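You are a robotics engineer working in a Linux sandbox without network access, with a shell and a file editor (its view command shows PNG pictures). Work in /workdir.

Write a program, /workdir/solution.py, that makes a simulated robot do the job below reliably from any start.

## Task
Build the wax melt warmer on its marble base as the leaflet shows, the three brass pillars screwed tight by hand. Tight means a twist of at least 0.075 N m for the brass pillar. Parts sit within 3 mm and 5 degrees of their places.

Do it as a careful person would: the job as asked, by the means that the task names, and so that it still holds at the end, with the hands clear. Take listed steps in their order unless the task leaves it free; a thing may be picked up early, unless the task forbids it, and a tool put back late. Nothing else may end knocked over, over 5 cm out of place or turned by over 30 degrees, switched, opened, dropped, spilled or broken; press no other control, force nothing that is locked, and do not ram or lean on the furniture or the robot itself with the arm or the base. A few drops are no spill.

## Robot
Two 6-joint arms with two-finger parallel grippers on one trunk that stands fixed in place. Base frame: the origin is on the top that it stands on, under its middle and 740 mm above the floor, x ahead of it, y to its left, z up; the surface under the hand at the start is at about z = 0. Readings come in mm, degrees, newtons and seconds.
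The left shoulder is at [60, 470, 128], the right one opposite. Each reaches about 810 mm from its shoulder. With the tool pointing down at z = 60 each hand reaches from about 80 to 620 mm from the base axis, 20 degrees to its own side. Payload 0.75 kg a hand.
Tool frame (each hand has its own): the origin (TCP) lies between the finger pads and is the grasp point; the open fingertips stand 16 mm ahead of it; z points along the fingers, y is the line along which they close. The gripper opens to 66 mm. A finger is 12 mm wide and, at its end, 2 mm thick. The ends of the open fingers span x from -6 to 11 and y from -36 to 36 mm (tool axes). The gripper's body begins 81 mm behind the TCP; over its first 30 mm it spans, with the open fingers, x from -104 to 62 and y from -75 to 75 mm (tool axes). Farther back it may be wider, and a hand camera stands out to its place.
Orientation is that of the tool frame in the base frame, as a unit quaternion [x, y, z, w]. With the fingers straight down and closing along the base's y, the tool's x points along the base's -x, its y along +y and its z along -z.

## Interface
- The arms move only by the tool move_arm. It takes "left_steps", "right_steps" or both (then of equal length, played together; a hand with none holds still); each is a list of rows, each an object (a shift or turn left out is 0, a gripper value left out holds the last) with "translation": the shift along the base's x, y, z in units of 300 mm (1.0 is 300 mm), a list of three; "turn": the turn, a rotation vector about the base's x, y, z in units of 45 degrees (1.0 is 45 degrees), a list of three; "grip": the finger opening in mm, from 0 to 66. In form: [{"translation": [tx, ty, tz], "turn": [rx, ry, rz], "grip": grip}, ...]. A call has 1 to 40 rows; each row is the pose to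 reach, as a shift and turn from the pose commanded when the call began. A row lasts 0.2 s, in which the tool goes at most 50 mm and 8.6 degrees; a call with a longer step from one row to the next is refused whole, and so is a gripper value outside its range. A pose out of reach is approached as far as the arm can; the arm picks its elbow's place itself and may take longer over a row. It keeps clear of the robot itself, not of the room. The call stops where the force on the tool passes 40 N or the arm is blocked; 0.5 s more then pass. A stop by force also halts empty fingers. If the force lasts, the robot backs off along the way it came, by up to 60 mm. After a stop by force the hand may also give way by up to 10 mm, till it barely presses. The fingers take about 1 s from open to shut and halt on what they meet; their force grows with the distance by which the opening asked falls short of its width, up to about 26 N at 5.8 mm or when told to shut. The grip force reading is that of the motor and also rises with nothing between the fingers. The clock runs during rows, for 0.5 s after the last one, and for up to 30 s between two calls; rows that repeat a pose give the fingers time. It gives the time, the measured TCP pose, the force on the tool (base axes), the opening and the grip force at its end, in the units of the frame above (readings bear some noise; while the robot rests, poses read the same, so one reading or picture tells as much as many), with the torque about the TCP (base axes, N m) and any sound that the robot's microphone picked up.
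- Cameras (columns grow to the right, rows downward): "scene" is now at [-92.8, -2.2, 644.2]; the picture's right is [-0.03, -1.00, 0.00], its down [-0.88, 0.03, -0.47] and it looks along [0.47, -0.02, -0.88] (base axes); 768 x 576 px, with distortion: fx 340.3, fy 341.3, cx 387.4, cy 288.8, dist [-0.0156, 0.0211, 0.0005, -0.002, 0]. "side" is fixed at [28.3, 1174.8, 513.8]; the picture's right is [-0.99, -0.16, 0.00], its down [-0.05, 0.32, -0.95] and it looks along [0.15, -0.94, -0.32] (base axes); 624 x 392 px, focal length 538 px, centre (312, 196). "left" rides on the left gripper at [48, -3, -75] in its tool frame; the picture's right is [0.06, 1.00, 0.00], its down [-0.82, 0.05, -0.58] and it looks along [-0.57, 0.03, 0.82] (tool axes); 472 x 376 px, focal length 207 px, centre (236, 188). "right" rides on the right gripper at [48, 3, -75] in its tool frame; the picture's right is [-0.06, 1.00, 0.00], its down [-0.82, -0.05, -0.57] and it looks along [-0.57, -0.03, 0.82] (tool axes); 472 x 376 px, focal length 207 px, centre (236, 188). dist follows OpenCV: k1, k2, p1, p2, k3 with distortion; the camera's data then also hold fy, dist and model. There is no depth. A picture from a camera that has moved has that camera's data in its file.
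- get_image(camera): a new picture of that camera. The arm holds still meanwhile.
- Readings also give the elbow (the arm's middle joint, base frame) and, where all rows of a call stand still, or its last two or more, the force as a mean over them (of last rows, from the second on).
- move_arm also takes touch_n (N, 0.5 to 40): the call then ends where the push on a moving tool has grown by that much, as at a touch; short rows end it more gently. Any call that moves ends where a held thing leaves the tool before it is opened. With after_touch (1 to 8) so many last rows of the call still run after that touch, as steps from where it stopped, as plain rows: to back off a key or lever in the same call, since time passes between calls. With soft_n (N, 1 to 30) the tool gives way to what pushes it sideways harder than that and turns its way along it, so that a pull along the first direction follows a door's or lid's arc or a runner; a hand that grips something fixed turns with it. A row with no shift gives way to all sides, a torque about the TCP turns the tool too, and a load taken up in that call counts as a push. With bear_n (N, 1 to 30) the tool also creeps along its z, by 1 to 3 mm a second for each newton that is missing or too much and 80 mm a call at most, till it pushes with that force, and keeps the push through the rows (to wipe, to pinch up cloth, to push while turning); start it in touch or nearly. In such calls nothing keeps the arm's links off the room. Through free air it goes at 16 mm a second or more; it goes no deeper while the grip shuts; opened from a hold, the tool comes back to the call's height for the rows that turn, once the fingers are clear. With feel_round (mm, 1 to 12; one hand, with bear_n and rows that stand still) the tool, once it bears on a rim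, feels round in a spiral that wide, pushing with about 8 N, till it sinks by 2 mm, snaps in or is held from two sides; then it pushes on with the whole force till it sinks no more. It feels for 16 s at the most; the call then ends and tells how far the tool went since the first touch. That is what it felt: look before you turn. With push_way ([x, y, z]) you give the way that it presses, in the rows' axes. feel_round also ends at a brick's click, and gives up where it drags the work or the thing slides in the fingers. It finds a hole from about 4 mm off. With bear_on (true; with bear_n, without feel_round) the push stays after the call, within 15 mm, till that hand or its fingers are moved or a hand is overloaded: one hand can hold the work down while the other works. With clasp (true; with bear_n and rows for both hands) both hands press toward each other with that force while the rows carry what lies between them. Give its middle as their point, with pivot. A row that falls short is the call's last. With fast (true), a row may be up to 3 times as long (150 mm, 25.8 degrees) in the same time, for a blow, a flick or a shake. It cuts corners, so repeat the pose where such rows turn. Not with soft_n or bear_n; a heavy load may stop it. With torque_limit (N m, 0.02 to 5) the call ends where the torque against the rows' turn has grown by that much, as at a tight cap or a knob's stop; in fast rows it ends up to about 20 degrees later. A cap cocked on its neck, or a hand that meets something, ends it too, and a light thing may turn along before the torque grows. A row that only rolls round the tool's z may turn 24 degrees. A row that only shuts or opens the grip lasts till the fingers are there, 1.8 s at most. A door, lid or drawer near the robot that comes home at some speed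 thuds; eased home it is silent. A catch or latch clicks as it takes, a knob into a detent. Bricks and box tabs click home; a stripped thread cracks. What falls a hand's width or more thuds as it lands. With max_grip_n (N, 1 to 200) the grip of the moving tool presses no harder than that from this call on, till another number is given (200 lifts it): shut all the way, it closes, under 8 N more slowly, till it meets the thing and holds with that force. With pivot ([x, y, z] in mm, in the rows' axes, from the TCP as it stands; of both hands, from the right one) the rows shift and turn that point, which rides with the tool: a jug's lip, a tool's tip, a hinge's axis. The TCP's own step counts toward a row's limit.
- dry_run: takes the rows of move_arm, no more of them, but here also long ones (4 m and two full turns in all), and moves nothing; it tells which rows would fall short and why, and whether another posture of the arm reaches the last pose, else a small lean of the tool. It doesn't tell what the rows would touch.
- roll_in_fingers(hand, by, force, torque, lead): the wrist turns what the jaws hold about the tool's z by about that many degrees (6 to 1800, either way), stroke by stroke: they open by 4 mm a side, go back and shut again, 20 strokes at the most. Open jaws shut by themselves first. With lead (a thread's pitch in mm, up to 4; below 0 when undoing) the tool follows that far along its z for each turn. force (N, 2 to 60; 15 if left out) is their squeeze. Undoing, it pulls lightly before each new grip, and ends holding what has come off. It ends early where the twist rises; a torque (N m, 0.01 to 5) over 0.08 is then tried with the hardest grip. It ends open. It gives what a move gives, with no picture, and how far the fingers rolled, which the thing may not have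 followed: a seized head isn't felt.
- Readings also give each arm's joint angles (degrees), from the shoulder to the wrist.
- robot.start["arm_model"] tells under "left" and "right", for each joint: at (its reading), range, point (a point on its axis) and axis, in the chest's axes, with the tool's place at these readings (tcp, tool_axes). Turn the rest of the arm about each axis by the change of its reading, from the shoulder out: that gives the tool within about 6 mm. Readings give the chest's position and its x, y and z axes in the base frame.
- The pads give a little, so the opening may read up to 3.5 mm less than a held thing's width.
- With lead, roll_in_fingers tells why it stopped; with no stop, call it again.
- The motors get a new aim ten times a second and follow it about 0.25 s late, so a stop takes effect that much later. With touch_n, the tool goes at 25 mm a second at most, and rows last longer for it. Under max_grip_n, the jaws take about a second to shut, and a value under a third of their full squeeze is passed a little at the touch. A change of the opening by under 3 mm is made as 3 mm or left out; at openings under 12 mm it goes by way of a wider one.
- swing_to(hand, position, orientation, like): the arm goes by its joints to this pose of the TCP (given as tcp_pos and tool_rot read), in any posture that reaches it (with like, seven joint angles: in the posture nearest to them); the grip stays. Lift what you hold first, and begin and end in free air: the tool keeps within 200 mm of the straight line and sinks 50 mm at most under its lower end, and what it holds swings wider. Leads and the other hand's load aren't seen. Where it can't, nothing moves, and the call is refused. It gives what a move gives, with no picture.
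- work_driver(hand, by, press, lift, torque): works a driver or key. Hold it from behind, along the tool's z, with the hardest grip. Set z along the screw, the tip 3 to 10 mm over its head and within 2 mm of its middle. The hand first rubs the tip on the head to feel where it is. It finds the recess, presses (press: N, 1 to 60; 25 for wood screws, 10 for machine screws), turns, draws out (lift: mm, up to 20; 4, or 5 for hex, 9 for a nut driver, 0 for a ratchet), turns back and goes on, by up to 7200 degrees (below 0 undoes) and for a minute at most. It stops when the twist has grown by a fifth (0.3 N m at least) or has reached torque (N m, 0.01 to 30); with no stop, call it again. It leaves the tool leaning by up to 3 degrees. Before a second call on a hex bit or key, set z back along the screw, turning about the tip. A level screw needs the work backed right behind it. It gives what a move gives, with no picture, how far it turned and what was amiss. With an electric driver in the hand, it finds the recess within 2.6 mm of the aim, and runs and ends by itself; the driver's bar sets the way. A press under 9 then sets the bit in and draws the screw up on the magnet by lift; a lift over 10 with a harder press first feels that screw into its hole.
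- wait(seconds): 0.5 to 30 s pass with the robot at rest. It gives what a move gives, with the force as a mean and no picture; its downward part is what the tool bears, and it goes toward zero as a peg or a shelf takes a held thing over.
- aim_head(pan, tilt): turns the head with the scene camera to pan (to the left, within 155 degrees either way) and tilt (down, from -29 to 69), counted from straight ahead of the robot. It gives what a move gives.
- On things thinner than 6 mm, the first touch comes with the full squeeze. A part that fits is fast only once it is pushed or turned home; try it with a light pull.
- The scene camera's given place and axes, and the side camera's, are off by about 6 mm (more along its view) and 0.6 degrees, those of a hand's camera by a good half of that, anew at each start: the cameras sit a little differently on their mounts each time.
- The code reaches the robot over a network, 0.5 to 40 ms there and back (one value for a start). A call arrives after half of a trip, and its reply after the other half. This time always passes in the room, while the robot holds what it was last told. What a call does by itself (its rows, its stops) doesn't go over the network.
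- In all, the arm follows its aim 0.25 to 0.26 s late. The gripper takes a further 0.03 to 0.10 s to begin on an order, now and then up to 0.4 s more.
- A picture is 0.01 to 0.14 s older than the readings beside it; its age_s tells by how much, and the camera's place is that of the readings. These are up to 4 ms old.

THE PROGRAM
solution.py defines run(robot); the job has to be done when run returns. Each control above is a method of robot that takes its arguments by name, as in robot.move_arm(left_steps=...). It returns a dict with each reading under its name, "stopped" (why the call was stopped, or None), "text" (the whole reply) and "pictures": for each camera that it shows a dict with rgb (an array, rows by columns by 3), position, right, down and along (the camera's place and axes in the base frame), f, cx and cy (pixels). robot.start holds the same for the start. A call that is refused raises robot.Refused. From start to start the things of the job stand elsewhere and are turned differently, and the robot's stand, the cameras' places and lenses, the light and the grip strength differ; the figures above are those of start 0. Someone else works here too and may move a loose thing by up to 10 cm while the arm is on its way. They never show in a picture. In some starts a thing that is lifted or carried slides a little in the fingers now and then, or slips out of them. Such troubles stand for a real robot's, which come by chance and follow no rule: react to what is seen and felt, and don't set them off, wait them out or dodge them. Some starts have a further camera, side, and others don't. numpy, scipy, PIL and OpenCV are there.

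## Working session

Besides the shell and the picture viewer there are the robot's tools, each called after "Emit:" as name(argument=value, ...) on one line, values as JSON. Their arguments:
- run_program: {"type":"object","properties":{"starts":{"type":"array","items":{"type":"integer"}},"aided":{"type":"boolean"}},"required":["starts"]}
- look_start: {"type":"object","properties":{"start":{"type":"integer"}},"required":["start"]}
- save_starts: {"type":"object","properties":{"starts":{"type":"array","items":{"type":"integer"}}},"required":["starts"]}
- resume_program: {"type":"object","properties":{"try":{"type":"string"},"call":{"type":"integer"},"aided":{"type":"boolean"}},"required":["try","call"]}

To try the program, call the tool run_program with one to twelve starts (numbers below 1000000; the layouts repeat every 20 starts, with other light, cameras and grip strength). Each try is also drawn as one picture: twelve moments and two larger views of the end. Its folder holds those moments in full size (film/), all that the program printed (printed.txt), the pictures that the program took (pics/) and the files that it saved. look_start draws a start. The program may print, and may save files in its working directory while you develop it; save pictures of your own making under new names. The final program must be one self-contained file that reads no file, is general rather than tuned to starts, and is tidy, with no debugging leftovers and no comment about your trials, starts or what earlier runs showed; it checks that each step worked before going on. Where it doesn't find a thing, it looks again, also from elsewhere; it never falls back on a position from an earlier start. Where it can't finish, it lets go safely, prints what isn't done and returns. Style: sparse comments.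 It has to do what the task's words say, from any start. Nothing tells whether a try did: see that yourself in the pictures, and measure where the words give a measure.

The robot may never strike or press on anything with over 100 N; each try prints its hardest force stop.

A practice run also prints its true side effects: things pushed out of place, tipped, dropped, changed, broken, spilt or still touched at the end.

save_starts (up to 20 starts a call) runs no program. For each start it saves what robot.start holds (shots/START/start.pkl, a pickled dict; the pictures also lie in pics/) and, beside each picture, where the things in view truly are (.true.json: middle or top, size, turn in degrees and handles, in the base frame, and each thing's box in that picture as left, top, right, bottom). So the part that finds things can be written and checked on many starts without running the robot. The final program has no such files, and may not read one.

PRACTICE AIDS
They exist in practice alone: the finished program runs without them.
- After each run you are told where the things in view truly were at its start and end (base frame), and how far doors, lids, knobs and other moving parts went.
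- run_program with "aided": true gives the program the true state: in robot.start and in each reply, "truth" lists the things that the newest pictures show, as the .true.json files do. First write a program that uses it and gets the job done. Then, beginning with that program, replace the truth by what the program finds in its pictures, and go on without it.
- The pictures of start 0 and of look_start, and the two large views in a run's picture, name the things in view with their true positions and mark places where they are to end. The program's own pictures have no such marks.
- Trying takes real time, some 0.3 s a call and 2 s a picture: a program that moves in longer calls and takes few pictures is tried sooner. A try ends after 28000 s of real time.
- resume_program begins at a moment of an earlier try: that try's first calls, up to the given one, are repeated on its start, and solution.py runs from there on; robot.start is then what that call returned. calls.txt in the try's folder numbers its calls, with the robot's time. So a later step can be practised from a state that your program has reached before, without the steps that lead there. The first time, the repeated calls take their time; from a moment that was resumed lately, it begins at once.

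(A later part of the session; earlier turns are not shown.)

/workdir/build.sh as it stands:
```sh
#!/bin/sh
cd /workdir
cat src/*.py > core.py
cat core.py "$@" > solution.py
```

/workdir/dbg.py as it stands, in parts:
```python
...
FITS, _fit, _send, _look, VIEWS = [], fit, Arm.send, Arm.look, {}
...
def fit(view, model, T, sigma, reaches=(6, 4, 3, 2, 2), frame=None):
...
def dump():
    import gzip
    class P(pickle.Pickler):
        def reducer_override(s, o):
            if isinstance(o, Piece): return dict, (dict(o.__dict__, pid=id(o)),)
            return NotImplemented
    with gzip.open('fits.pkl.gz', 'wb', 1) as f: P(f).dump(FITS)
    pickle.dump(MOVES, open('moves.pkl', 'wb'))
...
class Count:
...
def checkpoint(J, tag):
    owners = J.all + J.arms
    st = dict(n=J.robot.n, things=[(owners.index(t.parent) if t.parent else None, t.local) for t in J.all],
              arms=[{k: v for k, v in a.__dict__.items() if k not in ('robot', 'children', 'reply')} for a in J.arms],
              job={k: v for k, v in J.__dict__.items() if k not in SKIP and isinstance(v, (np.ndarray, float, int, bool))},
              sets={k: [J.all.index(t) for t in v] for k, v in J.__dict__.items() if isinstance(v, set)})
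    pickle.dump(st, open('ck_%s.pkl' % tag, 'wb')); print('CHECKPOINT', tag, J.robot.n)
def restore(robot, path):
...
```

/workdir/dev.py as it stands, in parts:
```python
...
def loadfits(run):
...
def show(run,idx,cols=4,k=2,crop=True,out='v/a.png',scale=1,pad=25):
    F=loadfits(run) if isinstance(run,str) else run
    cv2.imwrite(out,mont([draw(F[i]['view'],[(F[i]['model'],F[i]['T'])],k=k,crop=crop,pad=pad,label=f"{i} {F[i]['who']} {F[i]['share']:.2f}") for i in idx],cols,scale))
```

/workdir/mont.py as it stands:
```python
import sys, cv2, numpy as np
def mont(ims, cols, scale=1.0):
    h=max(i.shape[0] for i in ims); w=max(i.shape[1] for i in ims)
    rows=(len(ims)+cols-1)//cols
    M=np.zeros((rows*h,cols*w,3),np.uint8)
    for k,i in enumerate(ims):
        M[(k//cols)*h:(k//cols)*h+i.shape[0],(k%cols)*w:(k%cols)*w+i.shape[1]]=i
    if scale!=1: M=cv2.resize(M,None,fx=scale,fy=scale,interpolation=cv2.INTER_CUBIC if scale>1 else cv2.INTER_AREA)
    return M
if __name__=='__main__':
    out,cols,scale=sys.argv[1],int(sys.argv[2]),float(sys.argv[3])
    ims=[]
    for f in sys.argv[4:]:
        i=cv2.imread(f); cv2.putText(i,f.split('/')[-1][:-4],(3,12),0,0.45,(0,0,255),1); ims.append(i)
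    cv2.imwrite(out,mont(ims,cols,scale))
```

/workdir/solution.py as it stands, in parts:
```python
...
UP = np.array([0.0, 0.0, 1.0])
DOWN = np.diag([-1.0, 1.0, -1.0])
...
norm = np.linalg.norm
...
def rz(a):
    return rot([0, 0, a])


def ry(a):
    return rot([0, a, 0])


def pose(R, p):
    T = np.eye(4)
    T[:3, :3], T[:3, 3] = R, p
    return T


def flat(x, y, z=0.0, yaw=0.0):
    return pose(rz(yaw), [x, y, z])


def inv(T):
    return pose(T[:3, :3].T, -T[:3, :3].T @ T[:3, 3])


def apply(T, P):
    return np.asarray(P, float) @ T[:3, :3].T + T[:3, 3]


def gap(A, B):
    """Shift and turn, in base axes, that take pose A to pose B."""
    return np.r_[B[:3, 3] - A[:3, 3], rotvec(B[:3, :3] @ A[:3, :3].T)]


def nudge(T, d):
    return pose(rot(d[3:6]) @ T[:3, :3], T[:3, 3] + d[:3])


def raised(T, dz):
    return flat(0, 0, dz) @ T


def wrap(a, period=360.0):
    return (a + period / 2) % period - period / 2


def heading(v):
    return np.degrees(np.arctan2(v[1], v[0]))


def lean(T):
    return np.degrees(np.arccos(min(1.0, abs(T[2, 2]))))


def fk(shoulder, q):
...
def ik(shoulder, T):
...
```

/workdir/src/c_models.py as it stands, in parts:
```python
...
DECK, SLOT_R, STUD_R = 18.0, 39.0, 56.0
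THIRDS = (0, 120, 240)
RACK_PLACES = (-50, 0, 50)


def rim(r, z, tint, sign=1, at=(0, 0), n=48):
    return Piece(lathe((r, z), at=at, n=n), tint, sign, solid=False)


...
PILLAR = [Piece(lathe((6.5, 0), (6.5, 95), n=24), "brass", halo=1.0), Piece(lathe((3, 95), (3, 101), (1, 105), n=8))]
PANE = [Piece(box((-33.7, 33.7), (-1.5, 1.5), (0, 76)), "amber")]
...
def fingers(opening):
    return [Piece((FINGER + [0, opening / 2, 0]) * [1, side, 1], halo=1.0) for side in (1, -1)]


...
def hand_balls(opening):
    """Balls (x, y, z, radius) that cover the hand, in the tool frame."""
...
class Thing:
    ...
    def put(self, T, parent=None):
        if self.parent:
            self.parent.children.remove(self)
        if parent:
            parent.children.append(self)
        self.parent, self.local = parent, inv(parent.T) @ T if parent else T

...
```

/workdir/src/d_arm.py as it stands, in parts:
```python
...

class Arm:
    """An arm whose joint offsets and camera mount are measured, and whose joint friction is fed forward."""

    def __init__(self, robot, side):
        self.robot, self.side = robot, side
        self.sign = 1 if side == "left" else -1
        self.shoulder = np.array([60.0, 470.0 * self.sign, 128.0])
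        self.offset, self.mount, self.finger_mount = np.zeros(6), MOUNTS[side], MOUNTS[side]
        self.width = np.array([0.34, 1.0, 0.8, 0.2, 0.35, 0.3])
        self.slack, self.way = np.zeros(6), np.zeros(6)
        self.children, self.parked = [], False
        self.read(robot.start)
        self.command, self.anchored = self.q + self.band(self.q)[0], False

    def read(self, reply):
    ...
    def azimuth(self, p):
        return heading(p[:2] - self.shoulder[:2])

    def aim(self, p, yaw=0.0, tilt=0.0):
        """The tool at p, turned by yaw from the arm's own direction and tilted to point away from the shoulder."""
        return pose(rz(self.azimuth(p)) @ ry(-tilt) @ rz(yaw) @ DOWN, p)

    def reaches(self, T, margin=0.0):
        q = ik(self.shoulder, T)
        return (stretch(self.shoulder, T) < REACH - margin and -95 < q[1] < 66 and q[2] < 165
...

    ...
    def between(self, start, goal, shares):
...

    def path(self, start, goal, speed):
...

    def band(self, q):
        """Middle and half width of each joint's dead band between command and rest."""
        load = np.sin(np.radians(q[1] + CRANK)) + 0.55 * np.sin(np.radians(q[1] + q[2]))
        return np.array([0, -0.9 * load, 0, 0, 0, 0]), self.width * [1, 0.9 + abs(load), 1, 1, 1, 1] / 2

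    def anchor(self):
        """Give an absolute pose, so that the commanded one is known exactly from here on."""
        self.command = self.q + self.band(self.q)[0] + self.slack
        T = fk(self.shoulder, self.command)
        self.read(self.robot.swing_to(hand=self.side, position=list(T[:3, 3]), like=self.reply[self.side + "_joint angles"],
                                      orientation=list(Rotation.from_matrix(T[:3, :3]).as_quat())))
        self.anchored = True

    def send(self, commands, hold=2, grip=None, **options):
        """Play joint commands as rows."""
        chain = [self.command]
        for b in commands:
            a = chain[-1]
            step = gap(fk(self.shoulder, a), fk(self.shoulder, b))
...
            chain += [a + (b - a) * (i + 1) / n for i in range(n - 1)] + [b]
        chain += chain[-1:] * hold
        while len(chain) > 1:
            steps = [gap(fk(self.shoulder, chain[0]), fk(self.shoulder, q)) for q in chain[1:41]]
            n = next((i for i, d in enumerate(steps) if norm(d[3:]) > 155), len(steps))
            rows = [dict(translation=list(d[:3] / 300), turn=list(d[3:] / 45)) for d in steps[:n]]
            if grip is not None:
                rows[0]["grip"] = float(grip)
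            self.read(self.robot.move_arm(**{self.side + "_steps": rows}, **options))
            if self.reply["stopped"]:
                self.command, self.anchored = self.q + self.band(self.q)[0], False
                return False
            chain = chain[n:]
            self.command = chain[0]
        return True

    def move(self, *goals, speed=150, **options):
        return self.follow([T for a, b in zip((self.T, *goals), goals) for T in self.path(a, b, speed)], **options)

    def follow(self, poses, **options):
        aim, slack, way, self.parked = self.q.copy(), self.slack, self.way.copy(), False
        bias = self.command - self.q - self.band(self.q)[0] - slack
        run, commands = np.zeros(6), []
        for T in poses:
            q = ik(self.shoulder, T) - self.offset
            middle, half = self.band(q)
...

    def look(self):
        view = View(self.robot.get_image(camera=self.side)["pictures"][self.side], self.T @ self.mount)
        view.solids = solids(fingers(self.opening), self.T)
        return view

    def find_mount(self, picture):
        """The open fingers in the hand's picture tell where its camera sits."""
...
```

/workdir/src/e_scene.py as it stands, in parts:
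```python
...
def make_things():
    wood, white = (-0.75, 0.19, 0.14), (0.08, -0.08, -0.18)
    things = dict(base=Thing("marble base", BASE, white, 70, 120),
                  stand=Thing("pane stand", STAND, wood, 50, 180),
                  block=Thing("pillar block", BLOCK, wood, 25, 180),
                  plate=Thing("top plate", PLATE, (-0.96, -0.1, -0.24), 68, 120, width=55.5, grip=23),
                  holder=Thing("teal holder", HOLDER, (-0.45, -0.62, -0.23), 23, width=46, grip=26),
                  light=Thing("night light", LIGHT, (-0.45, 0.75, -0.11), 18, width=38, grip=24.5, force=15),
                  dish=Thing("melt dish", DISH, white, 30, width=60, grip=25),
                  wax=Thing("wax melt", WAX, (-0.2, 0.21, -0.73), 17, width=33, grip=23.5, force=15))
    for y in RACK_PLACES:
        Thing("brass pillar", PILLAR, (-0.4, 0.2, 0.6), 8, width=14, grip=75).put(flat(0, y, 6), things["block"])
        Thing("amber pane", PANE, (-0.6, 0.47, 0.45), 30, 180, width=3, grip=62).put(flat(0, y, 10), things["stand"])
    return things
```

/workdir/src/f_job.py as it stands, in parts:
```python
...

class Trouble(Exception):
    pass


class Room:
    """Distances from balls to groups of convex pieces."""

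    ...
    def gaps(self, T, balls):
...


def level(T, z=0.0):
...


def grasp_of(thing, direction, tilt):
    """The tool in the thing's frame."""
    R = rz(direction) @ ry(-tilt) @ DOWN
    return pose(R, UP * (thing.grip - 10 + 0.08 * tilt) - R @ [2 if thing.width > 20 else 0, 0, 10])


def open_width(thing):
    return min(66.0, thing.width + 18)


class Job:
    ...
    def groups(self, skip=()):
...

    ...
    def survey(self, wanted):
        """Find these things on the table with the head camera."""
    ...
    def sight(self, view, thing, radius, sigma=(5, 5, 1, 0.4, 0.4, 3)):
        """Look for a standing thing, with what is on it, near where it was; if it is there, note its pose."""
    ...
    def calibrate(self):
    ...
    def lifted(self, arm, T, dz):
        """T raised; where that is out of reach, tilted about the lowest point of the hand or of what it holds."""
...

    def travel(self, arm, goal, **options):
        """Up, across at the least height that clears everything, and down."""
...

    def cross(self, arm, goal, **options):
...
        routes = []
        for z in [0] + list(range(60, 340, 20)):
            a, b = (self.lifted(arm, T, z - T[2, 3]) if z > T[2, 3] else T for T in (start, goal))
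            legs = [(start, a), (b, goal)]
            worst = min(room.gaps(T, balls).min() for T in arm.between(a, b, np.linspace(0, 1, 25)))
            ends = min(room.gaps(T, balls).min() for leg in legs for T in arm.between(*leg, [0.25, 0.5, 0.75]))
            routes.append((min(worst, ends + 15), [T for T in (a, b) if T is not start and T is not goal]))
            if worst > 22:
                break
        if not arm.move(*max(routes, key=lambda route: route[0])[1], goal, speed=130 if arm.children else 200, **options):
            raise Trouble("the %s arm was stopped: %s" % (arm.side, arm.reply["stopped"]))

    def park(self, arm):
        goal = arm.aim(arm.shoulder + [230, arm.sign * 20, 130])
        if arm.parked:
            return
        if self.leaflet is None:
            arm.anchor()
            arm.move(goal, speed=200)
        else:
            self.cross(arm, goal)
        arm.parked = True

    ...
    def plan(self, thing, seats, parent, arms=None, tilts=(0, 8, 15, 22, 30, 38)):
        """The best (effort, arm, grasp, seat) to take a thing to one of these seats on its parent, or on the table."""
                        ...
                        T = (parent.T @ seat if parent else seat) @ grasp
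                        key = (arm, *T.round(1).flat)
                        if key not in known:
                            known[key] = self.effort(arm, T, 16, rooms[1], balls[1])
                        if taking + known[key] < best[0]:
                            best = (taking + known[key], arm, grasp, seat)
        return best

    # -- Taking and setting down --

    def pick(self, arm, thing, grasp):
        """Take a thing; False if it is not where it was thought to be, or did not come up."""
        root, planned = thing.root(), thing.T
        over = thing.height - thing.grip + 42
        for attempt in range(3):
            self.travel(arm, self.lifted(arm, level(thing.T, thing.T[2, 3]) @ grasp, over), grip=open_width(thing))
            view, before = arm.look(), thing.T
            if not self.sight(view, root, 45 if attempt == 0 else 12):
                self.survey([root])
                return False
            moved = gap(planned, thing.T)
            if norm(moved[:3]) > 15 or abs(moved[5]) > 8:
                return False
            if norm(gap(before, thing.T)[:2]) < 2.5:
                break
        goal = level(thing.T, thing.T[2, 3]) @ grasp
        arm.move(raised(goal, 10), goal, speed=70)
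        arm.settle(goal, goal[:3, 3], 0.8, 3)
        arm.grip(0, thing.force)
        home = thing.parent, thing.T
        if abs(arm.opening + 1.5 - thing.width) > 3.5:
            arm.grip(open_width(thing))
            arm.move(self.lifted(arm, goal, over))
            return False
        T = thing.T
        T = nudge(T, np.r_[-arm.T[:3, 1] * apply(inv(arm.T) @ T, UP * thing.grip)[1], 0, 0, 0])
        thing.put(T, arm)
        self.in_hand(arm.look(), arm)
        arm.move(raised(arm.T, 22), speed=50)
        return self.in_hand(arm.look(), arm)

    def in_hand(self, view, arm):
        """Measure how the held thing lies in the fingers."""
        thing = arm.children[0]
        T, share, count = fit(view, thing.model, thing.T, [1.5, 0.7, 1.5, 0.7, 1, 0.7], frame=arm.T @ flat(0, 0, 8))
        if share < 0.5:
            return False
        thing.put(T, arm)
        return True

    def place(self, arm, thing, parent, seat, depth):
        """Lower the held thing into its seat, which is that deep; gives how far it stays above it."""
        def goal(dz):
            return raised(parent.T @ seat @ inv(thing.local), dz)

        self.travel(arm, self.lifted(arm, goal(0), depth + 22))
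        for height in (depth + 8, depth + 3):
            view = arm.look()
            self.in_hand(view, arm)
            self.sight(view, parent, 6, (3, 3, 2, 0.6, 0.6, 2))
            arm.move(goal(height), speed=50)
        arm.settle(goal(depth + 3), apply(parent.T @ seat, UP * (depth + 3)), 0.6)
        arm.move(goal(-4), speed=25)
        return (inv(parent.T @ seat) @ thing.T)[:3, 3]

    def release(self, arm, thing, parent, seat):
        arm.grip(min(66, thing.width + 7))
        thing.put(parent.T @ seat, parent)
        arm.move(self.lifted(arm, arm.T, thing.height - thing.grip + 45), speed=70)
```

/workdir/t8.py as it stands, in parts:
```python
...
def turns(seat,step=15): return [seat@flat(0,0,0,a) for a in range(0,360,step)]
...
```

```bash
cd /workdir && python - <<'EOF'
s=open('src/d_arm.py').read()
s=s.replace('''class Arm:
    """An arm whose''','''class Trouble(Exception):
    pass


class Arm:
    """An arm whose''')
s=s.replace('''        self.slack, self.way = np.zeros(6), np.zeros(6)
''','''        self.bias, self.way = np.zeros(6), np.zeros(6)
''').replace("        self.command, self.anchored = self.q + self.band(self.q)[0], False\n","        self.command = self.q + self.band(self.q)[0]\n")
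s=s.replace('''        return np.array([0, -0.9 * load, 0, 0, 0, 0]), self.width''','''        return self.bias + [0, -1.1 * load, 0, 0, 0, 0], self.width''')
i=s.index("    def anchor(self"); j=s.index("    def look(")
s=s[:i]+'''    def anchor(self):
        """Give an absolute pose, so that the commanded one is known exactly from here on."""
        self.bias = np.zeros(6)
        self.command = self.q + self.band(self.q)[0]
        T = fk(self.shoulder, self.command)
        self.read(self.robot.swing_to(hand=self.side, position=list(T[:3, 3]), like=self.reply[self.side + "_joint angles"],
                                      orientation=list(Rotation.from_matrix(T[:3, :3]).as_quat())))

    def send(self, commands, hold=2, grip=None, **options):
        """Play joint commands as rows. False if they end at the torque limit; any other stop is trouble."""
        chain = [self.command]
        for b in commands:
            a = chain[-1]
            step = gap(fk(self.shoulder, a), fk(self.shoulder, b))
            n = int(max(norm(step[:3]) / 45, norm(step[3:]) / 7.5) if (a[:5] != b[:5]).any() else abs(b[5] - a[5]) / 23) + 1
            chain += [a + (b - a) * (i + 1) / n for i in range(n - 1)] + [b]
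        chain += chain[-1:] * hold
        while len(chain) > 1:
            steps = [gap(fk(self.shoulder, chain[0]), fk(self.shoulder, q)) for q in chain[1:41]]
            n = next((i for i, d in enumerate(steps) if norm(d[3:]) > 155), len(steps))
            rows = [dict(translation=list(d[:3] / 300), turn=list(d[3:] / 45)) for d in steps[:n]]
            if grip is not None:
                rows[0]["grip"] = float(grip)
            self.read(self.robot.move_arm(**{self.side + "_steps": rows}, **options))
            chain, why = chain[n:], self.reply["stopped"]
            self.command = self.q.copy() if why else chain[0]
            if why and "torque grew" in why:
                return False
            if why:
                raise Trouble(why)
        return True

    def move(self, *goals, speed=150, **options):
        return self.follow([T for a, b in zip((self.T, *goals), goals) for T in self.path(a, b, speed)], **options)

    def follow(self, poses, free=True, **options):
        """Go through these poses, each joint led by its dead band; in free air, learn where the bands lie."""
        aim, way, self.parked = self.q.copy(), self.way.copy(), False
        middle, half = self.band(aim)
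        slack, run, commands = np.clip(self.command - aim - middle, -half, half), np.zeros(6), []
        for T in poses:
            q = ik(self.shoulder, T) - self.offset
            middle, half = self.band(q)
            go, sense = abs(q - aim) > 0.04, np.sign(q - aim)
            run[go & (sense != way)] = 0
            run[go] += abs(q - aim)[go]
            way[go], aim[go] = sense[go], q[go]
            slack = np.where(go, way * half, slack)
            commands.append(aim + middle + slack)
        self.way = way
        done = self.send(commands, **options)
        if free:
            middle, half = self.band(self.q)
            lead, slid = self.command - middle - self.q, (run > 0) & (run - (aim - self.q) * way > 0.06)
            self.bias = self.bias + lead - np.where(slid, way * half, np.clip(lead, -half, half))
        return done

    def roll(self, angle, step=22.0, **options):
        angles = np.linspace(self.command[5], angle, int(abs(angle - self.command[5]) / step) + 2)[1:]
        return self.send([np.r_[self.command[:5], a] for a in angles], hold=0, **options)

    def relax(self, press, **options):
        """Command the middle of the dead bands, so that shaking leaves the arm where it is; press leans it downward."""
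        middle, half = self.band(self.q)
        self.send([self.q + middle + half * [0, press, 0, 0, 0, 0]], **options)

    def settle(self, goal, point, tolerance, tries=5):
        """Correct until a point that rides with the tool is that close, sideways, to where the goal puts it."""
        local = apply(inv(goal), point)
        for attempt in range(tries + 1):
            miss = apply(self.T, local) - point
            if attempt == tries or (norm(miss[:2]) < tolerance and abs(miss[2]) < 1.2 + tolerance and norm(gap(self.T, goal)[3:]) < 1.5):
                return attempt
            self.move(goal, speed=40)

    def grip(self, opening, force=200):
        self.send([self.command], hold=1, grip=opening, max_grip_n=force)

'''+s[j:]
open('src/d_arm.py','w').write(s)

s=open('src/f_job.py').read()
s=s.replace('''class Trouble(Exception):
    pass


''','')
s=s.replace('''def grasp_of(thing, direction, tilt):
    """The tool in the thing's frame."""
    R = rz(direction) @ ry(-tilt) @ DOWN
    return pose(R, UP * (thing.grip - 10 + 0.08 * tilt) - R @ [2 if thing.width > 20 else 0, 0, 10])
''','''def grasp_of(height, direction, tilt, aside=2.4):
    """The tool in a thing's frame. The pads' middle lies a little aside of the tool's axis."""
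    R = rz(direction) @ ry(-tilt) @ DOWN
    return pose(R, UP * (height - 10 + 0.08 * tilt) - R @ [aside, 0, 10])
''').replace("grasp_of(thing, direction, tilt)","grasp_of(thing.grip, direction, tilt)")
i=s.index("    def cross(self"); j=s.index("    def park(")
s=s[:i]+'''    def cross(self, arm, goal, **options):
        start, room, balls = arm.T, Room(self.groups(arm.children)), self.balls(arm, max(arm.opening, options.get("grip", 0)))
        near = arm.children or norm(gap(start, goal)[:2]) < 60
        routes = []
        for z in range(40 if near else 140, 340, 20):
            a, b = (self.lifted(arm, T, z - T[2, 3]) if z > T[2, 3] + 4 else T for T in (start, goal))
            legs = [(start, a), (b, goal)]
            worst = min(room.gaps(T, balls).min() for T in arm.between(a, b, np.linspace(0, 1, 25)))
            ends = min(room.gaps(T, balls).min() for leg in legs for T in arm.between(*leg, [0.25, 0.5, 0.75]))
            routes.append((min(worst, ends + 15), [T for T in (a, b) if T is not start and T is not goal]))
            if worst > 20:
                break
        arm.move(*max(routes, key=lambda route: route[0])[1], goal, speed=130 if arm.children else 200, **options)
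        if abs(arm.bias).max() > 2.5:
            arm.anchor()
            arm.move(goal, speed=70)

'''+s[j:]
i=s.index("    # -- Taking and setting down --")
s=s[:i]+'''    # -- Taking and setting down --

    def approach(self, arm, thing, grasp, opening):
        """Bring the open fingers round a thing; False if it is not where it was thought to be."""
        root, planned = thing.root(), thing.T
        clear = thing.height - apply(grasp, UP * 16)[2] + 8

        def goal(dz):
            return self.lifted(arm, level(thing.T, thing.T[2, 3]) @ grasp, dz)

        for attempt in range(3):
            self.travel(arm, goal(clear + 18), grip=opening)
            view, before = arm.look(), thing.T
            if not self.sight(view, root, 45 if attempt == 0 else 12):
                self.survey([root])
                return False
            moved = gap(planned, thing.T)
            if norm(moved[:3]) > 15 or abs(moved[5]) > 8:
                return False
            if norm(gap(before, thing.T)[:2]) < 4:
                break
        if opening < thing.width + 12:
            arm.move(goal(clear), speed=70)
            arm.settle(goal(clear), apply(goal(clear), UP * 16), 1.0, 3)
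        arm.move(goal(10), goal(0), speed=70)
        arm.settle(goal(0), apply(goal(0), UP * 8), 1.0, 3)
        return True

    def withdraw(self, arm, thing):
        arm.grip(min(66, thing.width + 8))
        arm.move(self.lifted(arm, arm.T, thing.T[2, 3] + thing.height - arm.T[2, 3] + 42), speed=70)

    def pick(self, arm, thing, grasp):
        if not self.approach(arm, thing, grasp, open_width(thing)):
            return False
        arm.grip(0, thing.force)
        if abs(arm.opening + 1 - thing.width) > 3.5:
            self.withdraw(arm, thing)
            return False
        aside = apply(inv(arm.T) @ thing.T, UP * thing.grip)[1]
        thing.put(nudge(thing.T, np.r_[-arm.T[:3, 1] * aside, 0, 0, 0]), arm)
        arm.move(raised(arm.T, 22), speed=50, free=False)
        self.in_hand(arm.look(), arm)
        return True

    def in_hand(self, view, arm):
        """Measure how the held thing lies in the fingers."""
        thing = arm.children[0]
        T, share, count = fit(view, thing.model, thing.T, [1.5, 0.7, 1.5, 0.7, 1, 0.7], frame=arm.T @ flat(0, 0, 8))
        if share < 0.5:
            return False
        thing.put(T, arm)
        return True

    def place(self, arm, thing, parent, seat, depth):
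        """Lower the held thing into its seat, which is that deep; False if it stays on the rim."""
        def target():
            return parent.T @ seat if parent else seat

        def goal(dz, aside=(0, 0)):
            return self.lifted(arm, target() @ flat(*aside) @ inv(thing.local), dz)

        def look():
            view = arm.look()
            self.in_hand(view, arm)
            if parent:
                self.sight(view, parent.root(), 6, (3, 3, 2, 0.6, 0.6, 2))

        self.travel(arm, goal(depth + 22))
        look()
        for aside in ((0, 0), (0, 0), (1.5, 0), (-1.5, 0), (0, 1.5), (0, -1.5)):
            arm.move(goal(depth + 8), speed=50)
            look()
            arm.move(goal(depth + 3, aside), speed=50)
            arm.settle(goal(depth + 3, aside), apply(target(), [*aside, depth + 3]), 0.7, 4)
            for dz in (-3, -7):
                arm.move(goal(dz, aside), speed=25, free=False)
                if (inv(target()) @ thing.T)[2, 3] < max(2.0, 0.4 * depth):
                    thing.put(target(), parent)
                    return True
        return False

    def seated(self, arm, thing, depth):
        """Look whether a thing that was let go sits in its place."""
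        view, seat = arm.look(), thing.local
        self.sight(view, thing.root(), 0, (3, 3, 2, 0.6, 0.6, 2))
        seen = self.sight(view, thing, 0, (2, 2, 2, 2, 2, 2))
        off = gap(seat, thing.local)
        thing.local = seat
        return True

    def bring(self, things, parent, seats, depth):
        """Take one of these things to one of these seats, trying again whatever goes wrong."""
        for _ in range(10):
            (effort, arm, grasp, seat), thing = min(((self.plan(t, seats, parent), t) for t in things), key=lambda r: r[0][0])
            if arm is None:
                things = [self.relay(things, parent, seats)]
                continue
            if not self.pick(arm, thing, grasp):
                continue
            if not self.place(arm, thing, parent, seat, depth):
                raise Trouble("the %s does not go in" % thing.name)
            if thing.model is PILLAR and parent is self.base:
                return thing
            self.withdraw(arm, thing)
            if self.seated(arm, thing, depth):
                return thing
        raise Trouble("the %s could not be put in place" % things[0].name)

    def stations(self, thing):
        """Where a thing can be put down on its way from one hand to the other."""
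        if thing.model is PANE:
            return [(self.base, turns(seat, 180), CHANNEL_DEPTH) for seat in self.vacant(CHANNELS)]
        spots = [flat(x, y) for x in range(160, 330, 40) for y in range(-120, 130, 40)]
        room, ball = Room(self.groups([thing])), np.array([[0, 0, 10, thing.size]])
        return [(None, turns(T, 30), 3) for T in sorted(spots, key=lambda T: -room.gaps(T, ball).min())[:4]]

    def relay(self, things, parent, seats):
        best = (np.inf, None, None)
        for thing in things:
            home = thing.T, thing.parent
            for station in self.stations(thing):
                there, _, _, seat = self.plan(thing, station[1], station[0])
                if seat is not None:
                    thing.put(station[0].T @ seat if station[0] else seat, station[0])
                    best = min(best, (there + self.plan(thing, seats, parent)[0], thing, station), key=lambda r: r[0])
                    thing.put(*home)
        if best[1] is None:
            raise Trouble("the %s is out of reach" % things[0].name)
        return self.bring([best[1]], *best[2])

    def vacant(self, seats):
        return [seat for seat in seats if all(norm(gap(seat, thing.local)[:2]) > 10 for thing in self.base.children)]

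    # -- Screwing --

    def stroke(self, pillar, arm, tilt):
        """The longest clockwise run of directions in which this arm can hold the pillar."""
        room, balls = Room(self.groups([pillar, self.base])), hand_balls(24)
        foot, best, run = flat(*pillar.T[:3, 3]), [], []
        for direction in arm.azimuth(foot[:3, 3]) + np.arange(150, -151, -5):
            T = foot @ grasp_of(SCREW_GRIP, direction, tilt)
            run = run + [direction] if arm.reaches(T, 1) and room.gaps(T, balls).min() > 6 else []
            best = max(best, run, key=len)
        return best

    def screw(self, pillar, arm):
        """Run a pillar down in strokes until it seats, twist it as hard as the fingers can, and test the twist."""
        def grasp(direction):
            return grasp_of(SCREW_GRIP, direction, tilt, 2.4 if tilt else 1.5)

        def hold(direction):
            return flat(*pillar.T[:3, 3]) @ grasp(direction)

        options = [(self.stroke(pillar, a, tilt), a, tilt) for a in self.arms for tilt in (0, 10, 18, 26, 34)]
        run, chosen, tilt = max(options, key=lambda o: len(o[0]) * (0.3 if o[2] else 1) - 0.2 * o[2] + 3 * (o[1] is arm))
        if len(run) < 8:
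            raise Trouble("a pillar is out of reach for screwing")
        if chosen is not arm:
            self.withdraw(arm, pillar)
            arm = chosen
            while not self.approach(arm, pillar, flat(0, 0, 0, -heading(pillar.T[:, 0])) @ grasp(run[0]), 30):
                pass
        stage, test, now = 0, 0.09, heading(-arm.T[:, 0])
        for _ in range(40):
            sweep, step, limit = ((300, 15, 0.05), (30, 5, 0.14), (30, 5, test))[stage]
            now = run[0] + wrap(heading(-arm.T[:, 0]) - run[0] + 150) - 150
            first = min(run[0], max(now, run[-1] + sweep))
            last = max(run[-1], first - sweep)
            arm.grip(24)
            if not tilt and lean(arm.T) < 2:
                arm.roll(arm.command[5] + now - first)
            else:
                arm.move(hold(first), speed=110)
            self.sight(arm.look(), self.base, 4, (3, 3, 2, 0.6, 0.6, 2))
            miss = gap(arm.T, hold(first))
            if norm(miss[:2]) > 1.2 or abs(miss[2]) > 5 or norm(miss[3:5]) > 1.2:
                arm.move(hold(first), speed=60)
                arm.settle(hold(first), hold(first)[:3, 3], 0.9, 3)
            arm.relax(0.4, grip=0, max_grip_n=200)
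            if tilt:
                poses = [hold(d) for d in np.linspace(first, last, int((first - last) / min(step, 7)) + 2)[1:]]
                felt = not arm.follow(poses, free=False, torque_limit=limit)
            else:
                felt = not arm.roll(arm.command[5] + first - last, step, torque_limit=limit)
            if stage == 2 and felt:
                pillar.local[2, 3] = DECK
                return self.withdraw(arm, pillar)
            if stage == 2:
                stage, test = 0, max(0.078, test - 0.006)
            elif felt or stage == 1:
                stage += 1
        raise Trouble("a pillar does not get tight")

    # -- The steps --

    def prepare(self):
        for arm in self.arms:
            arm.find_mount(self.robot.start["pictures"][arm.side])
        self.survey(list(self.things.values()))
        self.calibrate()
        base = self.base.T
        self.survey([self.base])
        self.head_shift = base[:3, 3] - self.base.T[:3, 3]
        for thing in self.things.values():
            thing.put(base if thing is self.base else flat(*self.head_shift) @ thing.T)
        self.leaflet = flat(*self.head_shift) @ self.leaflet

    def stack(self, name, below, z, depth):
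        thing = self.things[name]
        self.bring([thing], self.things[below], turns(flat(0, 0, z), thing.period or 15), depth)

    def hardest(self, things, seats, step):
        return max(self.vacant(seats), key=lambda seat: min(self.plan(t, turns(seat, step), self.base)[0] for t in things))

    def add_pillar(self):
        loose = [t for t in self.all if t.model is PILLAR and t.parent is not self.base]
        pillar = self.bring(loose, self.base, turns(self.hardest(loose, STUDS, 15), 15), 7)
        self.screw(pillar, next(arm for arm in self.arms if not arm.parked))

    def add_pane(self):
        loose = [t for t in self.all if t.model is PANE and t.parent is not self.base]
        self.bring(loose, self.base, turns(self.hardest(loose, CHANNELS, 180), 180), CHANNEL_DEPTH)

    def steps(self):
        return ([("the teal holder in the brass ring", lambda: self.stack("holder", "base", DECK, 5.5)),
                 ("the night light in the holder", lambda: self.stack("light", "holder", 19, 7))]
                + [("pillar %d screwed tight" % n, self.add_pillar) for n in (1, 2, 3)]
                + [("pane %d in its channel" % n, self.add_pane) for n in (1, 2, 3)]
                + [("the top plate on the pins", lambda: self.stack("plate", "base", DECK + 95, 10)),
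                   ("the dish on the collar", lambda: self.stack("dish", "plate", 10.5, 6.5)),
                   ("the wax melt in the dish", lambda: self.stack("wax", "dish", 9.5, 13))])
'''
s=s.replace('''def open_width(thing):''','''def turns(seat, step):
    return [seat @ flat(0, 0, 0, a) for a in range(0, 360, step)]


def open_width(thing):''')
open('src/f_job.py','w').write(s)
s=open('src/c_models.py').read()
s=s.replace('''RACK_PLACES = (-50, 0, 50)
''','''RACK_PLACES = (-50, 0, 50)
STUDS = [flat(0, 0, 0, a) @ flat(STUD_R, 0, DECK + 3) for a in THIRDS]
CHANNELS = [flat(0, 0, 0, a + 60) @ flat(SLOT_R, 0, DECK + 2, 90) for a in THIRDS]
CHANNEL_DEPTH, SCREW_GRIP = 10.0, 59.0
''')
s=s.replace("grip=24.5, force=15","grip=24.5, force=10").replace("grip=23.5, force=15","grip=23.5, force=10")
open('src/c_models.py','w').write(s)
s=open('src/e_scene.py').read()
s=s.replace("grip=24.5, force=15","grip=24.5, force=10").replace("grip=23.5, force=15","grip=23.5, force=10")
open('src/e_scene.py','w').write(s)
EOF
cat >> dbg.py <<'EOF'
def trace(cls, name, post=None):
    f = getattr(cls, name)
    def g(self, *a, **k):
        try: r = f(self, *a, **k)
        except Exception as e:
            print('  !', name, type(e).__name__, e); raise
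        if post: post(self, r, *a, **k)
        return r
    setattr(cls, name, g)
def true_of(J, thing):
    names = {'marble base': 'marble warmer base', 'teal holder': 'teal tealight holder', 'night light': 'red night light', 'top plate': 'black top plate', 'melt dish': 'white melt dish', 'wax melt': 'purple wax melt'}
    c = [t for t in (J.robot.last.get('truth') or []) if t['name'] == names.get(thing.name, thing.name)]
    if not c: return ''
    t = min(c, key=lambda t: norm(np.array(t['centre'][:2]) - thing.T[:2, 3]))
    return 'true %s y%d t%d z%s' % (t['centre'][:2], t['yaw'], t['tilt'], t['foot_top_z'])
def now(a): return 't%d' % a.reply['time']
trace(Job, 'pick', lambda J, r, arm, thing, grasp: print(' pick', now(arm), arm.side[0], thing.name, 'tilt %d' % round(lean(grasp)), r, 'open', arm.opening, gap(inv(grasp), thing.local) if r else '', 'f%d' % len(FITS)))
trace(Job, 'place', lambda J, r, arm, thing, parent, seat, depth: print(' place', now(arm), r, 'f%d' % len(FITS)))
_move = Arm.move
def _m(self, *g, **k):
    r = _move(self, *g, **k); fr = sys._getframe(1)
    if fr.f_code.co_name == 'place' and k.get('free') is False:
        L = fr.f_locals; print('   down', L['aside'], L['dz'], gap(np.eye(4), inv(L['target']()) @ L['thing'].T))
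    return r
Arm.move = _m
_seated = Job.seated
def _s(self, arm, thing, depth):
    r = _seated(self, arm, thing, depth); f = FITS[-1]
    print(' seated', r, '%.2f' % f['share'], gap(f['T0'], f['T']), true_of(self, thing), '|', true_of(self, self.base)); return r
Job.seated = _s
def _twist(arm, r, *a, **k):
    if 'torque_limit' in k: print('   twist', now(arm), arm.side[0], 'tilt %d' % lean(arm.T), k['torque_limit'], 'by %.0f' % (arm.q[5] - arm.q5), 'STOP' if not r else '', arm.opening)
    arm.q5 = arm.q[5]
trace(Arm, 'roll', _twist); trace(Arm, 'follow', _twist)
trace(Job, 'screw', lambda J, r, pillar, arm: print(' screwed', J.base.T[:2, 3], '%.1f' % heading(J.base.T[:, 0])))
trace(Job, 'survey', lambda J, r, wanted: print(' survey', [t.name[:6] for t in wanted] if len(wanted) < 3 else '', wanted[0].T[:2, 3]))
trace(Arm, 'anchor', lambda a, r: a.reply['time'] > 12 and print('  anchor', a.side))
EOF
cat > e7.py <<'EOF'
VERBOSE=False
RESUME=None
def run(robot):
    if RESUME: J=restore(robot,'/workdir/runs/%s/ck_%d.pkl'%RESUME)
    else: J=Job(Count(robot))
    try:
        if not RESUME: J.prepare(); print([a.offset for a in J.arms],J.head_shift)
        for i,(name,step) in enumerate(J.steps()):
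            if RESUME and i<RESUME[1]: continue
            checkpoint(J,i); step()
    except Trouble as e: print('TROUBLE',e)
    finally: dump()
EOF
sed -i "s/print('CHECKPOINT', tag, J.robot.n)/print('CK', tag, J.robot.n)/; s/if k not in ('robot', 'children', 'reply')/if k not in ('robot', 'children')/" dbg.py
./build.sh dbg.py e7.py; python -c "
import runpy; runpy.run_path('solution.py')"
```

```text
(no output)
```

Emit:
run_program(starts=[0,18], aided=true)

```text
start 0: the program ran to its end; ended at 585 s after 338 calls; force stops 1, the hardest at 42 N; side effects: melt pane is still touched; melt pillar is still touched; picture: runs/018_start0/film.png
truly, at the start (base frame, mm): marble warmer base middle [308.0, -23.0, 15.0], turned -100.0 degrees; teal tealight holder middle [176.0, 288.0, 13.0], turned 151.0 degrees; red night light middle [179.0, -16.0, 11.0], turned -87.0 degrees; amber pane middle [302.0, 141.0, 48.0], turned -72.0 degrees; amber pane middle [350.0, 157.0, 48.0], turned -72.0 degrees; amber pane middle [397.0, 173.0, 48.0], turned -72.0 degrees; black top plate middle [121.0, -243.0, 9.0], turned -70.0 degrees; white melt dish middle [482.0, -301.0, 11.0], turned -11.0 degrees; purple wax melt middle [301.0, 278.0, 10.0], turned 155.0 degrees; brass pillar middle [286.0, -165.0, 59.0], turned -84.0 degrees; brass pillar middle [336.0, -159.0, 59.0], turned -84.0 degrees; brass pillar middle [386.0, -154.0, 59.0], turned -84.0 degrees; pane stand middle [350.0, 157.0, 12.0], turned -72.0 degrees; warmer leaflet middle [578.0, 63.0, 133.0], turned -94.0 degrees; pillar block middle [336.0, -159.0, 11.0], turned -84.0 degrees; medium mould tube middle [323.0, -430.0, 40.0], turned -90.0 degrees
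truly, at the end (base frame, mm): marble warmer base middle [301.0, -35.0, 15.0], turned -102.0 degrees; teal tealight holder middle [300.0, -35.0, 31.0], turned 137.0 degrees; red night light middle [300.0, -35.0, 48.0], turned -99.0 degrees; amber pane middle [315.0, -71.0, 74.0], turned -163.0 degrees; amber pane middle [350.0, 157.0, 48.0], turned -72.0 degrees; amber pane middle [397.0, 173.0, 48.0], turned -72.0 degrees; black top plate middle [121.0, -243.0, 9.0], turned -70.0 degrees; white melt dish middle [482.0, -301.0, 11.0], turned -11.0 degrees; purple wax melt middle [301.0, 278.0, 10.0], turned 155.0 degrees; brass pillar middle [263.0, -77.0, 71.0], turned -83.0 degrees; brass pillar middle [355.0, -47.0, 71.0], turned -67.0 degrees; brass pillar middle [284.0, 18.0, 71.0], turned -53.0 degrees; pillar block middle [336.0, -160.0, 11.0], turned -83.0 degrees; pane stand middle [350.0, 157.0, 12.0], turned -72.0 degrees; warmer leaflet middle [578.0, 63.0, 133.0], turned -94.0 degrees; green tape gun middle [212.0, 707.0, 29.0], turned 6.0 degrees
00 t0 z[0.0, 30.0]
CK 2 71
 pick t167 r brass pillar tilt 0 True open 13.1 [ 0.6 -0.4 -0.6  0.2  0.4 -0. ] f28
   down (0, 0) -3 [-0.3  0.1  1.5 -0.2 -0.3 -0. ]
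 place t180 True f32
   twist t194 r tilt 0 0.05 by 299  13.0
   twist t207 r tilt 0 0.05 by 299  13.1
   twist t222 r tilt 0 0.05 by 299  13.1
   twist t233 r tilt 0 0.05 by 184 STOP 13.3
   twist t244 r tilt 0 0.14 by 29  13.0
   twist t255 r tilt 0 0.09 by 20 STOP 13.1
 screwed [308.5 -23.6] 111.7
CK 3 138
 pick t272 r brass pillar tilt 0 True open 13.1 [ 3.3 -0.5 -0.9  0.2  0.7 -0.1] f40
  anchor right
   down (0, 0) -3 [ 0.5 -2.7  3.  -0.5 -0.2 -0.2]
   down (0, 0) -7 [ 0.7 -3.6  0.5 -1.  -0.3 -0.2]
 place t292 True f44
   twist t306 r tilt 0 0.05 by 299  13.1
   twist t319 r tilt 0 0.05 by 299  13.1
   twist t336 r tilt 0 0.05 by 299  13.1
   twist t350 r tilt 0 0.05 by 200 STOP 13.3
   twist t362 r tilt 0 0.14 by 30  13.1
   twist t368 r tilt 2 0.09 by 13 STOP 13.1
 screwed [311.1 -29. ] 107.6
CK 4 210
 pick t385 r brass pillar tilt 0 True open 13.1 [ 1.9 -0.1 -1.3 -0.   0.2  0.4] f52
   down (0, 0) -3 [-0.2  1.5  1.4  0.3 -0.3  0.3]
 place t397 True f56
   twist t413 r tilt 1 0.05 by 299  13.1
   twist t429 r tilt 1 0.05 by 299  13.1
   twist t449 r tilt 1 0.05 by 299  13.1
   twist t467 r tilt 1 0.05 by 299  13.3
   twist t477 r tilt 0 0.05 by 9 STOP 13.3
   twist t483 r tilt 2 0.14 by 28  13.3
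   twist t491 r tilt 0 0.09 by 2 STOP 13.0
 screwed [307.2 -34.6] 109.2
CK 5 285
  anchor right
 pick t515 r amber pane tilt 30 True open 2.0 [ 0.5  0.7 -0.3 -0.4  0.2  0.4] f66
   down (0, 0) -3 [ 7.   3.7 11.5  1.6 -1.7 -0.2]
   down (0, 0) -7 [ 8.6  4.8 11.2  1.6 -2.2  0.6]
   down (0, 0) -3 [ 5.   3.4 14.2  1.1 -1.4  0.2]
   down (0, 0) -7 [ 7.4  4.4 13.7  1.4 -2.1  0.1]
   down (1.5, 0) -3 [ 7.2  3.6 15.6  1.2 -1.8  0.4]
   down (1.5, 0) -7 [ 8.9  4.5 15.1  2.  -2.3 -0.4]
   down (-1.5, 0) -3 [ 7.5  3.2 15.7  1.9 -1.8 -0.3]
   down (-1.5, 0) -7 [ 9.6  3.5 15.9  2.1 -2.3 -0.5]
  ! follow Trouble stopped in row 6 (right hand): the force on the tool passed its limit at 42 N (the readings are from after the stop); the commanded pose is now the measured one
  ! place Trouble stopped in row 6 (right hand): the force on the tool passed its limit at 42 N (the readings are from after the stop); the commanded pose is now the measured one
TROUBLE stopped in row 6 (right hand): the force on the tool passed its limit at 42 N (the readings are from after the stop); the commanded pose is now the measured one

start 18: the program ran to its end; ended at 868 s after 438 calls; force stops 0; side effects: melt pane is still touched; picture: runs/018_start18/film.png
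truly, at the start (base frame, mm): marble warmer base middle [416.0, 25.0, 15.0], turned -102.0 degrees; teal tealight holder middle [342.0, 354.0, 13.0], turned -73.0 degrees; red night light middle [258.0, -27.0, 11.0], turned 57.0 degrees; amber pane middle [278.0, 228.0, 48.0], turned -112.0 degrees; amber pane middle [324.0, 209.0, 48.0], turned -112.0 degrees; amber pane middle [370.0, 190.0, 48.0], turned -112.0 degrees; black top plate middle [265.0, -228.0, 9.0], turned -59.0 degrees; white melt dish middle [615.0, -260.0, 11.0], turned -28.0 degrees; purple wax melt middle [493.0, 316.0, 10.0], turned -108.0 degrees; brass pillar middle [318.0, -98.0, 59.0], turned -90.0 degrees; brass pillar middle [368.0, -98.0, 59.0], turned -90.0 degrees; brass pillar middle [418.0, -98.0, 59.0], turned -90.0 degrees; pillar block middle [368.0, -98.0, 11.0], turned -90.0 degrees; pane stand middle [324.0, 209.0, 12.0], turned -112.0 degrees; medium mould tube middle [373.0, -380.0, 40.0], turned -90.0 degrees; wide mould tube middle [278.0, -380.0, 31.0], turned -90.0 degrees
truly, at the end (base frame, mm): marble warmer base middle [421.0, 14.0, 15.0], turned -97.0 degrees; teal tealight holder middle [422.0, 14.0, 31.0], turned -95.0 degrees; red night light middle [422.0, 13.0, 48.0], turned 95.0 degrees; amber pane middle [438.0, -21.0, 62.0], turned -157.0 degrees; amber pane middle [443.0, 45.0, 68.0], turned -37.0 degrees; amber pane middle [372.0, 190.0, 48.0], turned -112.0 degrees; black top plate middle [265.0, -228.0, 9.0], turned -59.0 degrees; white melt dish middle [615.0, -260.0, 11.0], turned -28.0 degrees; purple wax melt middle [493.0, 316.0, 10.0], turned -108.0 degrees; brass pillar middle [477.0, 7.0, 71.0], turned -96.0 degrees; brass pillar middle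 [399.0, 65.0, 71.0], turned -82.0 degrees; brass pillar middle [387.0, -31.0, 71.0], turned -81.0 degrees; warmer leaflet middle [632.0, 46.0, 133.0], turned -90.0 degrees; pillar block middle [367.0, -99.0, 11.0], turned -89.0 degrees; pane stand middle [326.0, 208.0, 12.0], turned -112.0 degrees; yellow mould foot middle [278.0, -470.0, 10.0], turned -90.0 degrees
y 116  12.9
   twist t405 r tilt 25 0.05 by 10 STOP 12.9
   twist t418 r tilt 25 0.14 by 21 STOP 12.9
   twist t423 r tilt 25 0.09 by 3 STOP 12.9
 screwed [428.8   8.3] 113.8
CK 3 195
 pick t440 r brass pillar tilt 22 True open 12.9 [ 1.9 -0.9 -0.4  0.6  0.2 -0.3] f52
   down (0, 0) -3 [ 0.4  1.2 -0.5 -0.   0.1  0.1]
 place t456 True f56
   twist t490 l tilt 0 0.05 by 300  12.9
   twist t503 l tilt 0 0.05 by 300  12.9
   twist t520 l tilt 0 0.05 by 300  12.9
   twist t534 l tilt 0 0.05 by 175 STOP 12.9
   twist t541 l tilt 0 0.14 by 29  12.9
   twist t547 l tilt 1 0.09 by 20 STOP 12.9
 screwed [426.8  14.5] 110.5
CK 4 267
 pick t571 r brass pillar tilt 0 True open 12.9 [ 0.9 -0.5 -0.2  0.3  0.6 -0.1] f65
   down (0, 0) -3 [ 0.2  2.1  1.2  0.1 -0.3  0.2]
 place t587 True f69
   twist t606 r tilt 2 0.05 by 300  13.2
   twist t623 r tilt 2 0.05 by 300  12.9
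   twist t656 r tilt 1 0.05 by 300  13.2
   twist t671 r tilt 3 0.05 by 176 STOP 13.2
   twist t681 r tilt 0 0.14 by 29  12.9
   twist t685 r tilt 1 0.09 by 2 STOP 12.9
 screwed [422.2  10.1] 112.6
CK 5 340
 pick t708 l amber pane tilt 0 True open 1.7 [-2.   0.8 -0.2 -0.6 -0.6 -0.3] f77
   down (0, 0) -3 [ 0.2 -0.7  5.8 -0.7  0.3  0.3]
   down (0, 0) -7 [-4.7 -0.3  1.8 -1.1  1.3 -0.1]
 place t728 True f81
 seated True 0.62 [-0.7  0.4  0.1 -0.3 -0.1  1. ] true [382.0, 17.0] y-97 t11 z[18.0, 105.0] | true [421.0, 14.0] y-97 t0 z[0.0, 30.0]
  anchor right
 pick t758 r amber pane tilt 8 True open 1.7 [ 0.1  0.8 -0.8 -0.4  0.1  0.8] f85
   down (0, 0) -3 [-0.3  1.1 -0.6  0.  -0.1 -0.1]
 place t776 True f89
 seated True 0.94 [ 1.2 -1.7  0.6 -1.5 -0.3  0. ] true [438.0, -21.0] y-156 t12 z[18.0, 106.0] | true [421.0, 14.0] y-97 t0 z[0.0, 30.0]
CK 6 387
 pick t798 l amber pane tilt 8 True open 1.7 [ 0.5  1.2 -0.  -1.   0.3 -0.4] f93
  anchor left
   down (0, 0) -3 [-3.1  0.3  7.6  0.4  1.   0.1]
   down (0, 0) -7 [-4.5  0.4  7.5  0.3  1.8  0. ]
   down (0, 0) -3 [-3.5  1.4  7.5  0.4  0.9  0.3]
   down (0, 0) -7 [-4.8  0.9  7.   0.6  1.5  0. ]
   down (1.5, 0) -3 [-1.2  0.   6.9  0.1  1.  -0.1]
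   down (1.5, 0) -7 [-1.9  0.3  6.8  0.3  1.4 -0. ]
   down (-1.5, 0) -3 [-5.5  0.5  7.2  0.   0.8  0. ]
   down (-1.5, 0) -7 [-6.3  0.4  6.8  0.2  1.5  0.2]
   down (0, 1.5) -3 [-1.8  1.5  7.2  0.2  1.   0.4]
   down (0, 1.5) -7 [-2.   1.5  6.8  0.3  1.3  0.4]
   down (0, -1.5) -3 [-2.3 -1.4  6.6  0.2  0.9  0.2]
   down (0, -1.5) -7 [-2.7 -1.6  6.3  0.1  1.4  0.2]
 place t868 False f107
TROUBLE the amber pane does not go in
```

```bash
cd /workdir && head -32 runs/018_start18/printed.txt | cut -c1-170; python - <<'EOF'
from dev import *
F=loadfits('018_start18')
print([(i,f['who'],f['name'][:6],round(f['share'],2)) for i,f in enumerate(F) if 74<i<100])
show(F,[75,76,77,79,80,82,83,84,85,87,88,90],cols=4,k=2,crop=False,scale=0.42)
EOF
```

```text
 survey  [417.4  13.3]
 survey ['marble'] [417.4  13.4]
[array([ 1.2, -0.2,  0.4, -3.6, -0.6,  1.2]), array([-1.9, -0.4,  0.8,  3.2,  1.1, -2.7])] [0.5 7.8 0. ]
CK 0 30
 pick t93 l teal holder tilt 0 True open 45.1 [ 0.3  0.1 -1.2 -0.2  0.1  0.2] f13
   down (0, 0) -3 [ 0.2  0.4 -0.6 -0.1  0.1 -0.3]
 place t108 True f17
 seated True 0.95 [ 0.1  0.6  0.8  0.8 -0.4  0. ] true [416.0, 26.0] y-101 t0 z[18.0, 44.0] | true [416.0, 25.0] y-102 t0 z[0.0, 30.0]
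CK 1 50
 pick t132 l night light tilt 0 False open 45.9  f20
 pick t141 l night light tilt 0 True open 37.0 [-1.1  0.1 -0.5  0.3  0.  -0.3] f22
   down (0, 0) -3 [ 0.2  0.1  0.3 -0.1  0.1  0. ]
 place t154 True f26
 seated True 0.97 [ 0.2  0.   0.   0.5  0.8 -0. ] true [417.0, 25.0] y90 t0 z[37.0, 58.0] | true [416.0, 25.0] y-102 t0 z[0.0, 30.0]
CK 2 76
 pick t181 r brass pillar tilt 22 True open 12.9 [-0.5  0.3 -0.7 -0.4  0.6  0.1] f31
   down (0, 0) -3 [ 0.9 -1.3  1.4 -0.4 -0.4 -0.4]
 place t194 True f35
   twist t206 r tilt 25 0.05 by 119  12.9
   twist t221 r tilt 25 0.05 by 117  12.9
   twist t236 r tilt 26 0.05 by 118  13.2
   twist t254 r tilt 26 0.05 by 118  12.9
   twist t269 r tilt 25 0.05 by 118  13.2
   twist t285 r tilt 25 0.05 by 118  12.9
   twist t301 r tilt 25 0.05 by 118  12.9
   twist t321 r tilt 26 0.05 by 118  12.9
   twist t337 r tilt 25 0.05 by 117  12.9
   twist t355 r tilt 25 0.05 by 116  13.2
   twist t369 r tilt 25 0.05 by 116  12.9
   twist t389 r tilt 26 0.05 by 116  12.9
   twist t405 r tilt 25 0.05 by 10 STOP 12.9
   twist t418 r tilt 25 0.14 by 21 STOP 12.9
[(75, 'sight', 'pane s', np.float64(0.86)), (76, 'in_hand', 'amber ', np.float64(0.91)), (77, 'in_hand', 'amber ', np.float64(0.59)), (78, 'sight', 'marble', np.float64(0.87)), (79, 'in_hand', 'amber ', np.float64(0.89)), (80, 'sight', 'marble', np.float64(0.86)), (81, 'sight', 'marble', np.float64(0.82)), (82, 'sight', 'amber ', np.float64(0.62)), (83, 'sight', 'marble', np.float64(0.75)), (84, 'in_hand', 'amber ', np.float64(0.76)), (85, 'in_hand', 'amber ', np.float64(0.62)), (86, 'sight', 'marble', np.float64(0.85)), (87, 'in_hand', 'amber ', np.float64(0.81)), (88, 'sight', 'marble', np.float64(0.84)), (89, 'sight', 'marble', np.float64(0.85)), (90, 'sight', 'amber ', np.float64(0.94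)), (91, 'sight', 'pane s', np.float64(0.95)), (92, 'in_hand', 'amber ', np.float64(0.65)), (93, 'in_hand', 'amber ', np.float64(0.88)), (94, 'sight', 'marble', np.float64(0.77)), (95, 'in_hand', 'amber ', np.float64(0.84)), (96, 'sight', 'marble', np.float64(0.72)), (97, 'in_hand', 'amber ', np.float64(0.91)), (98, 'sight', 'marble', np.float64(0.77)), (99, 'in_hand', 'amber ', np.float64(0.75))]
```

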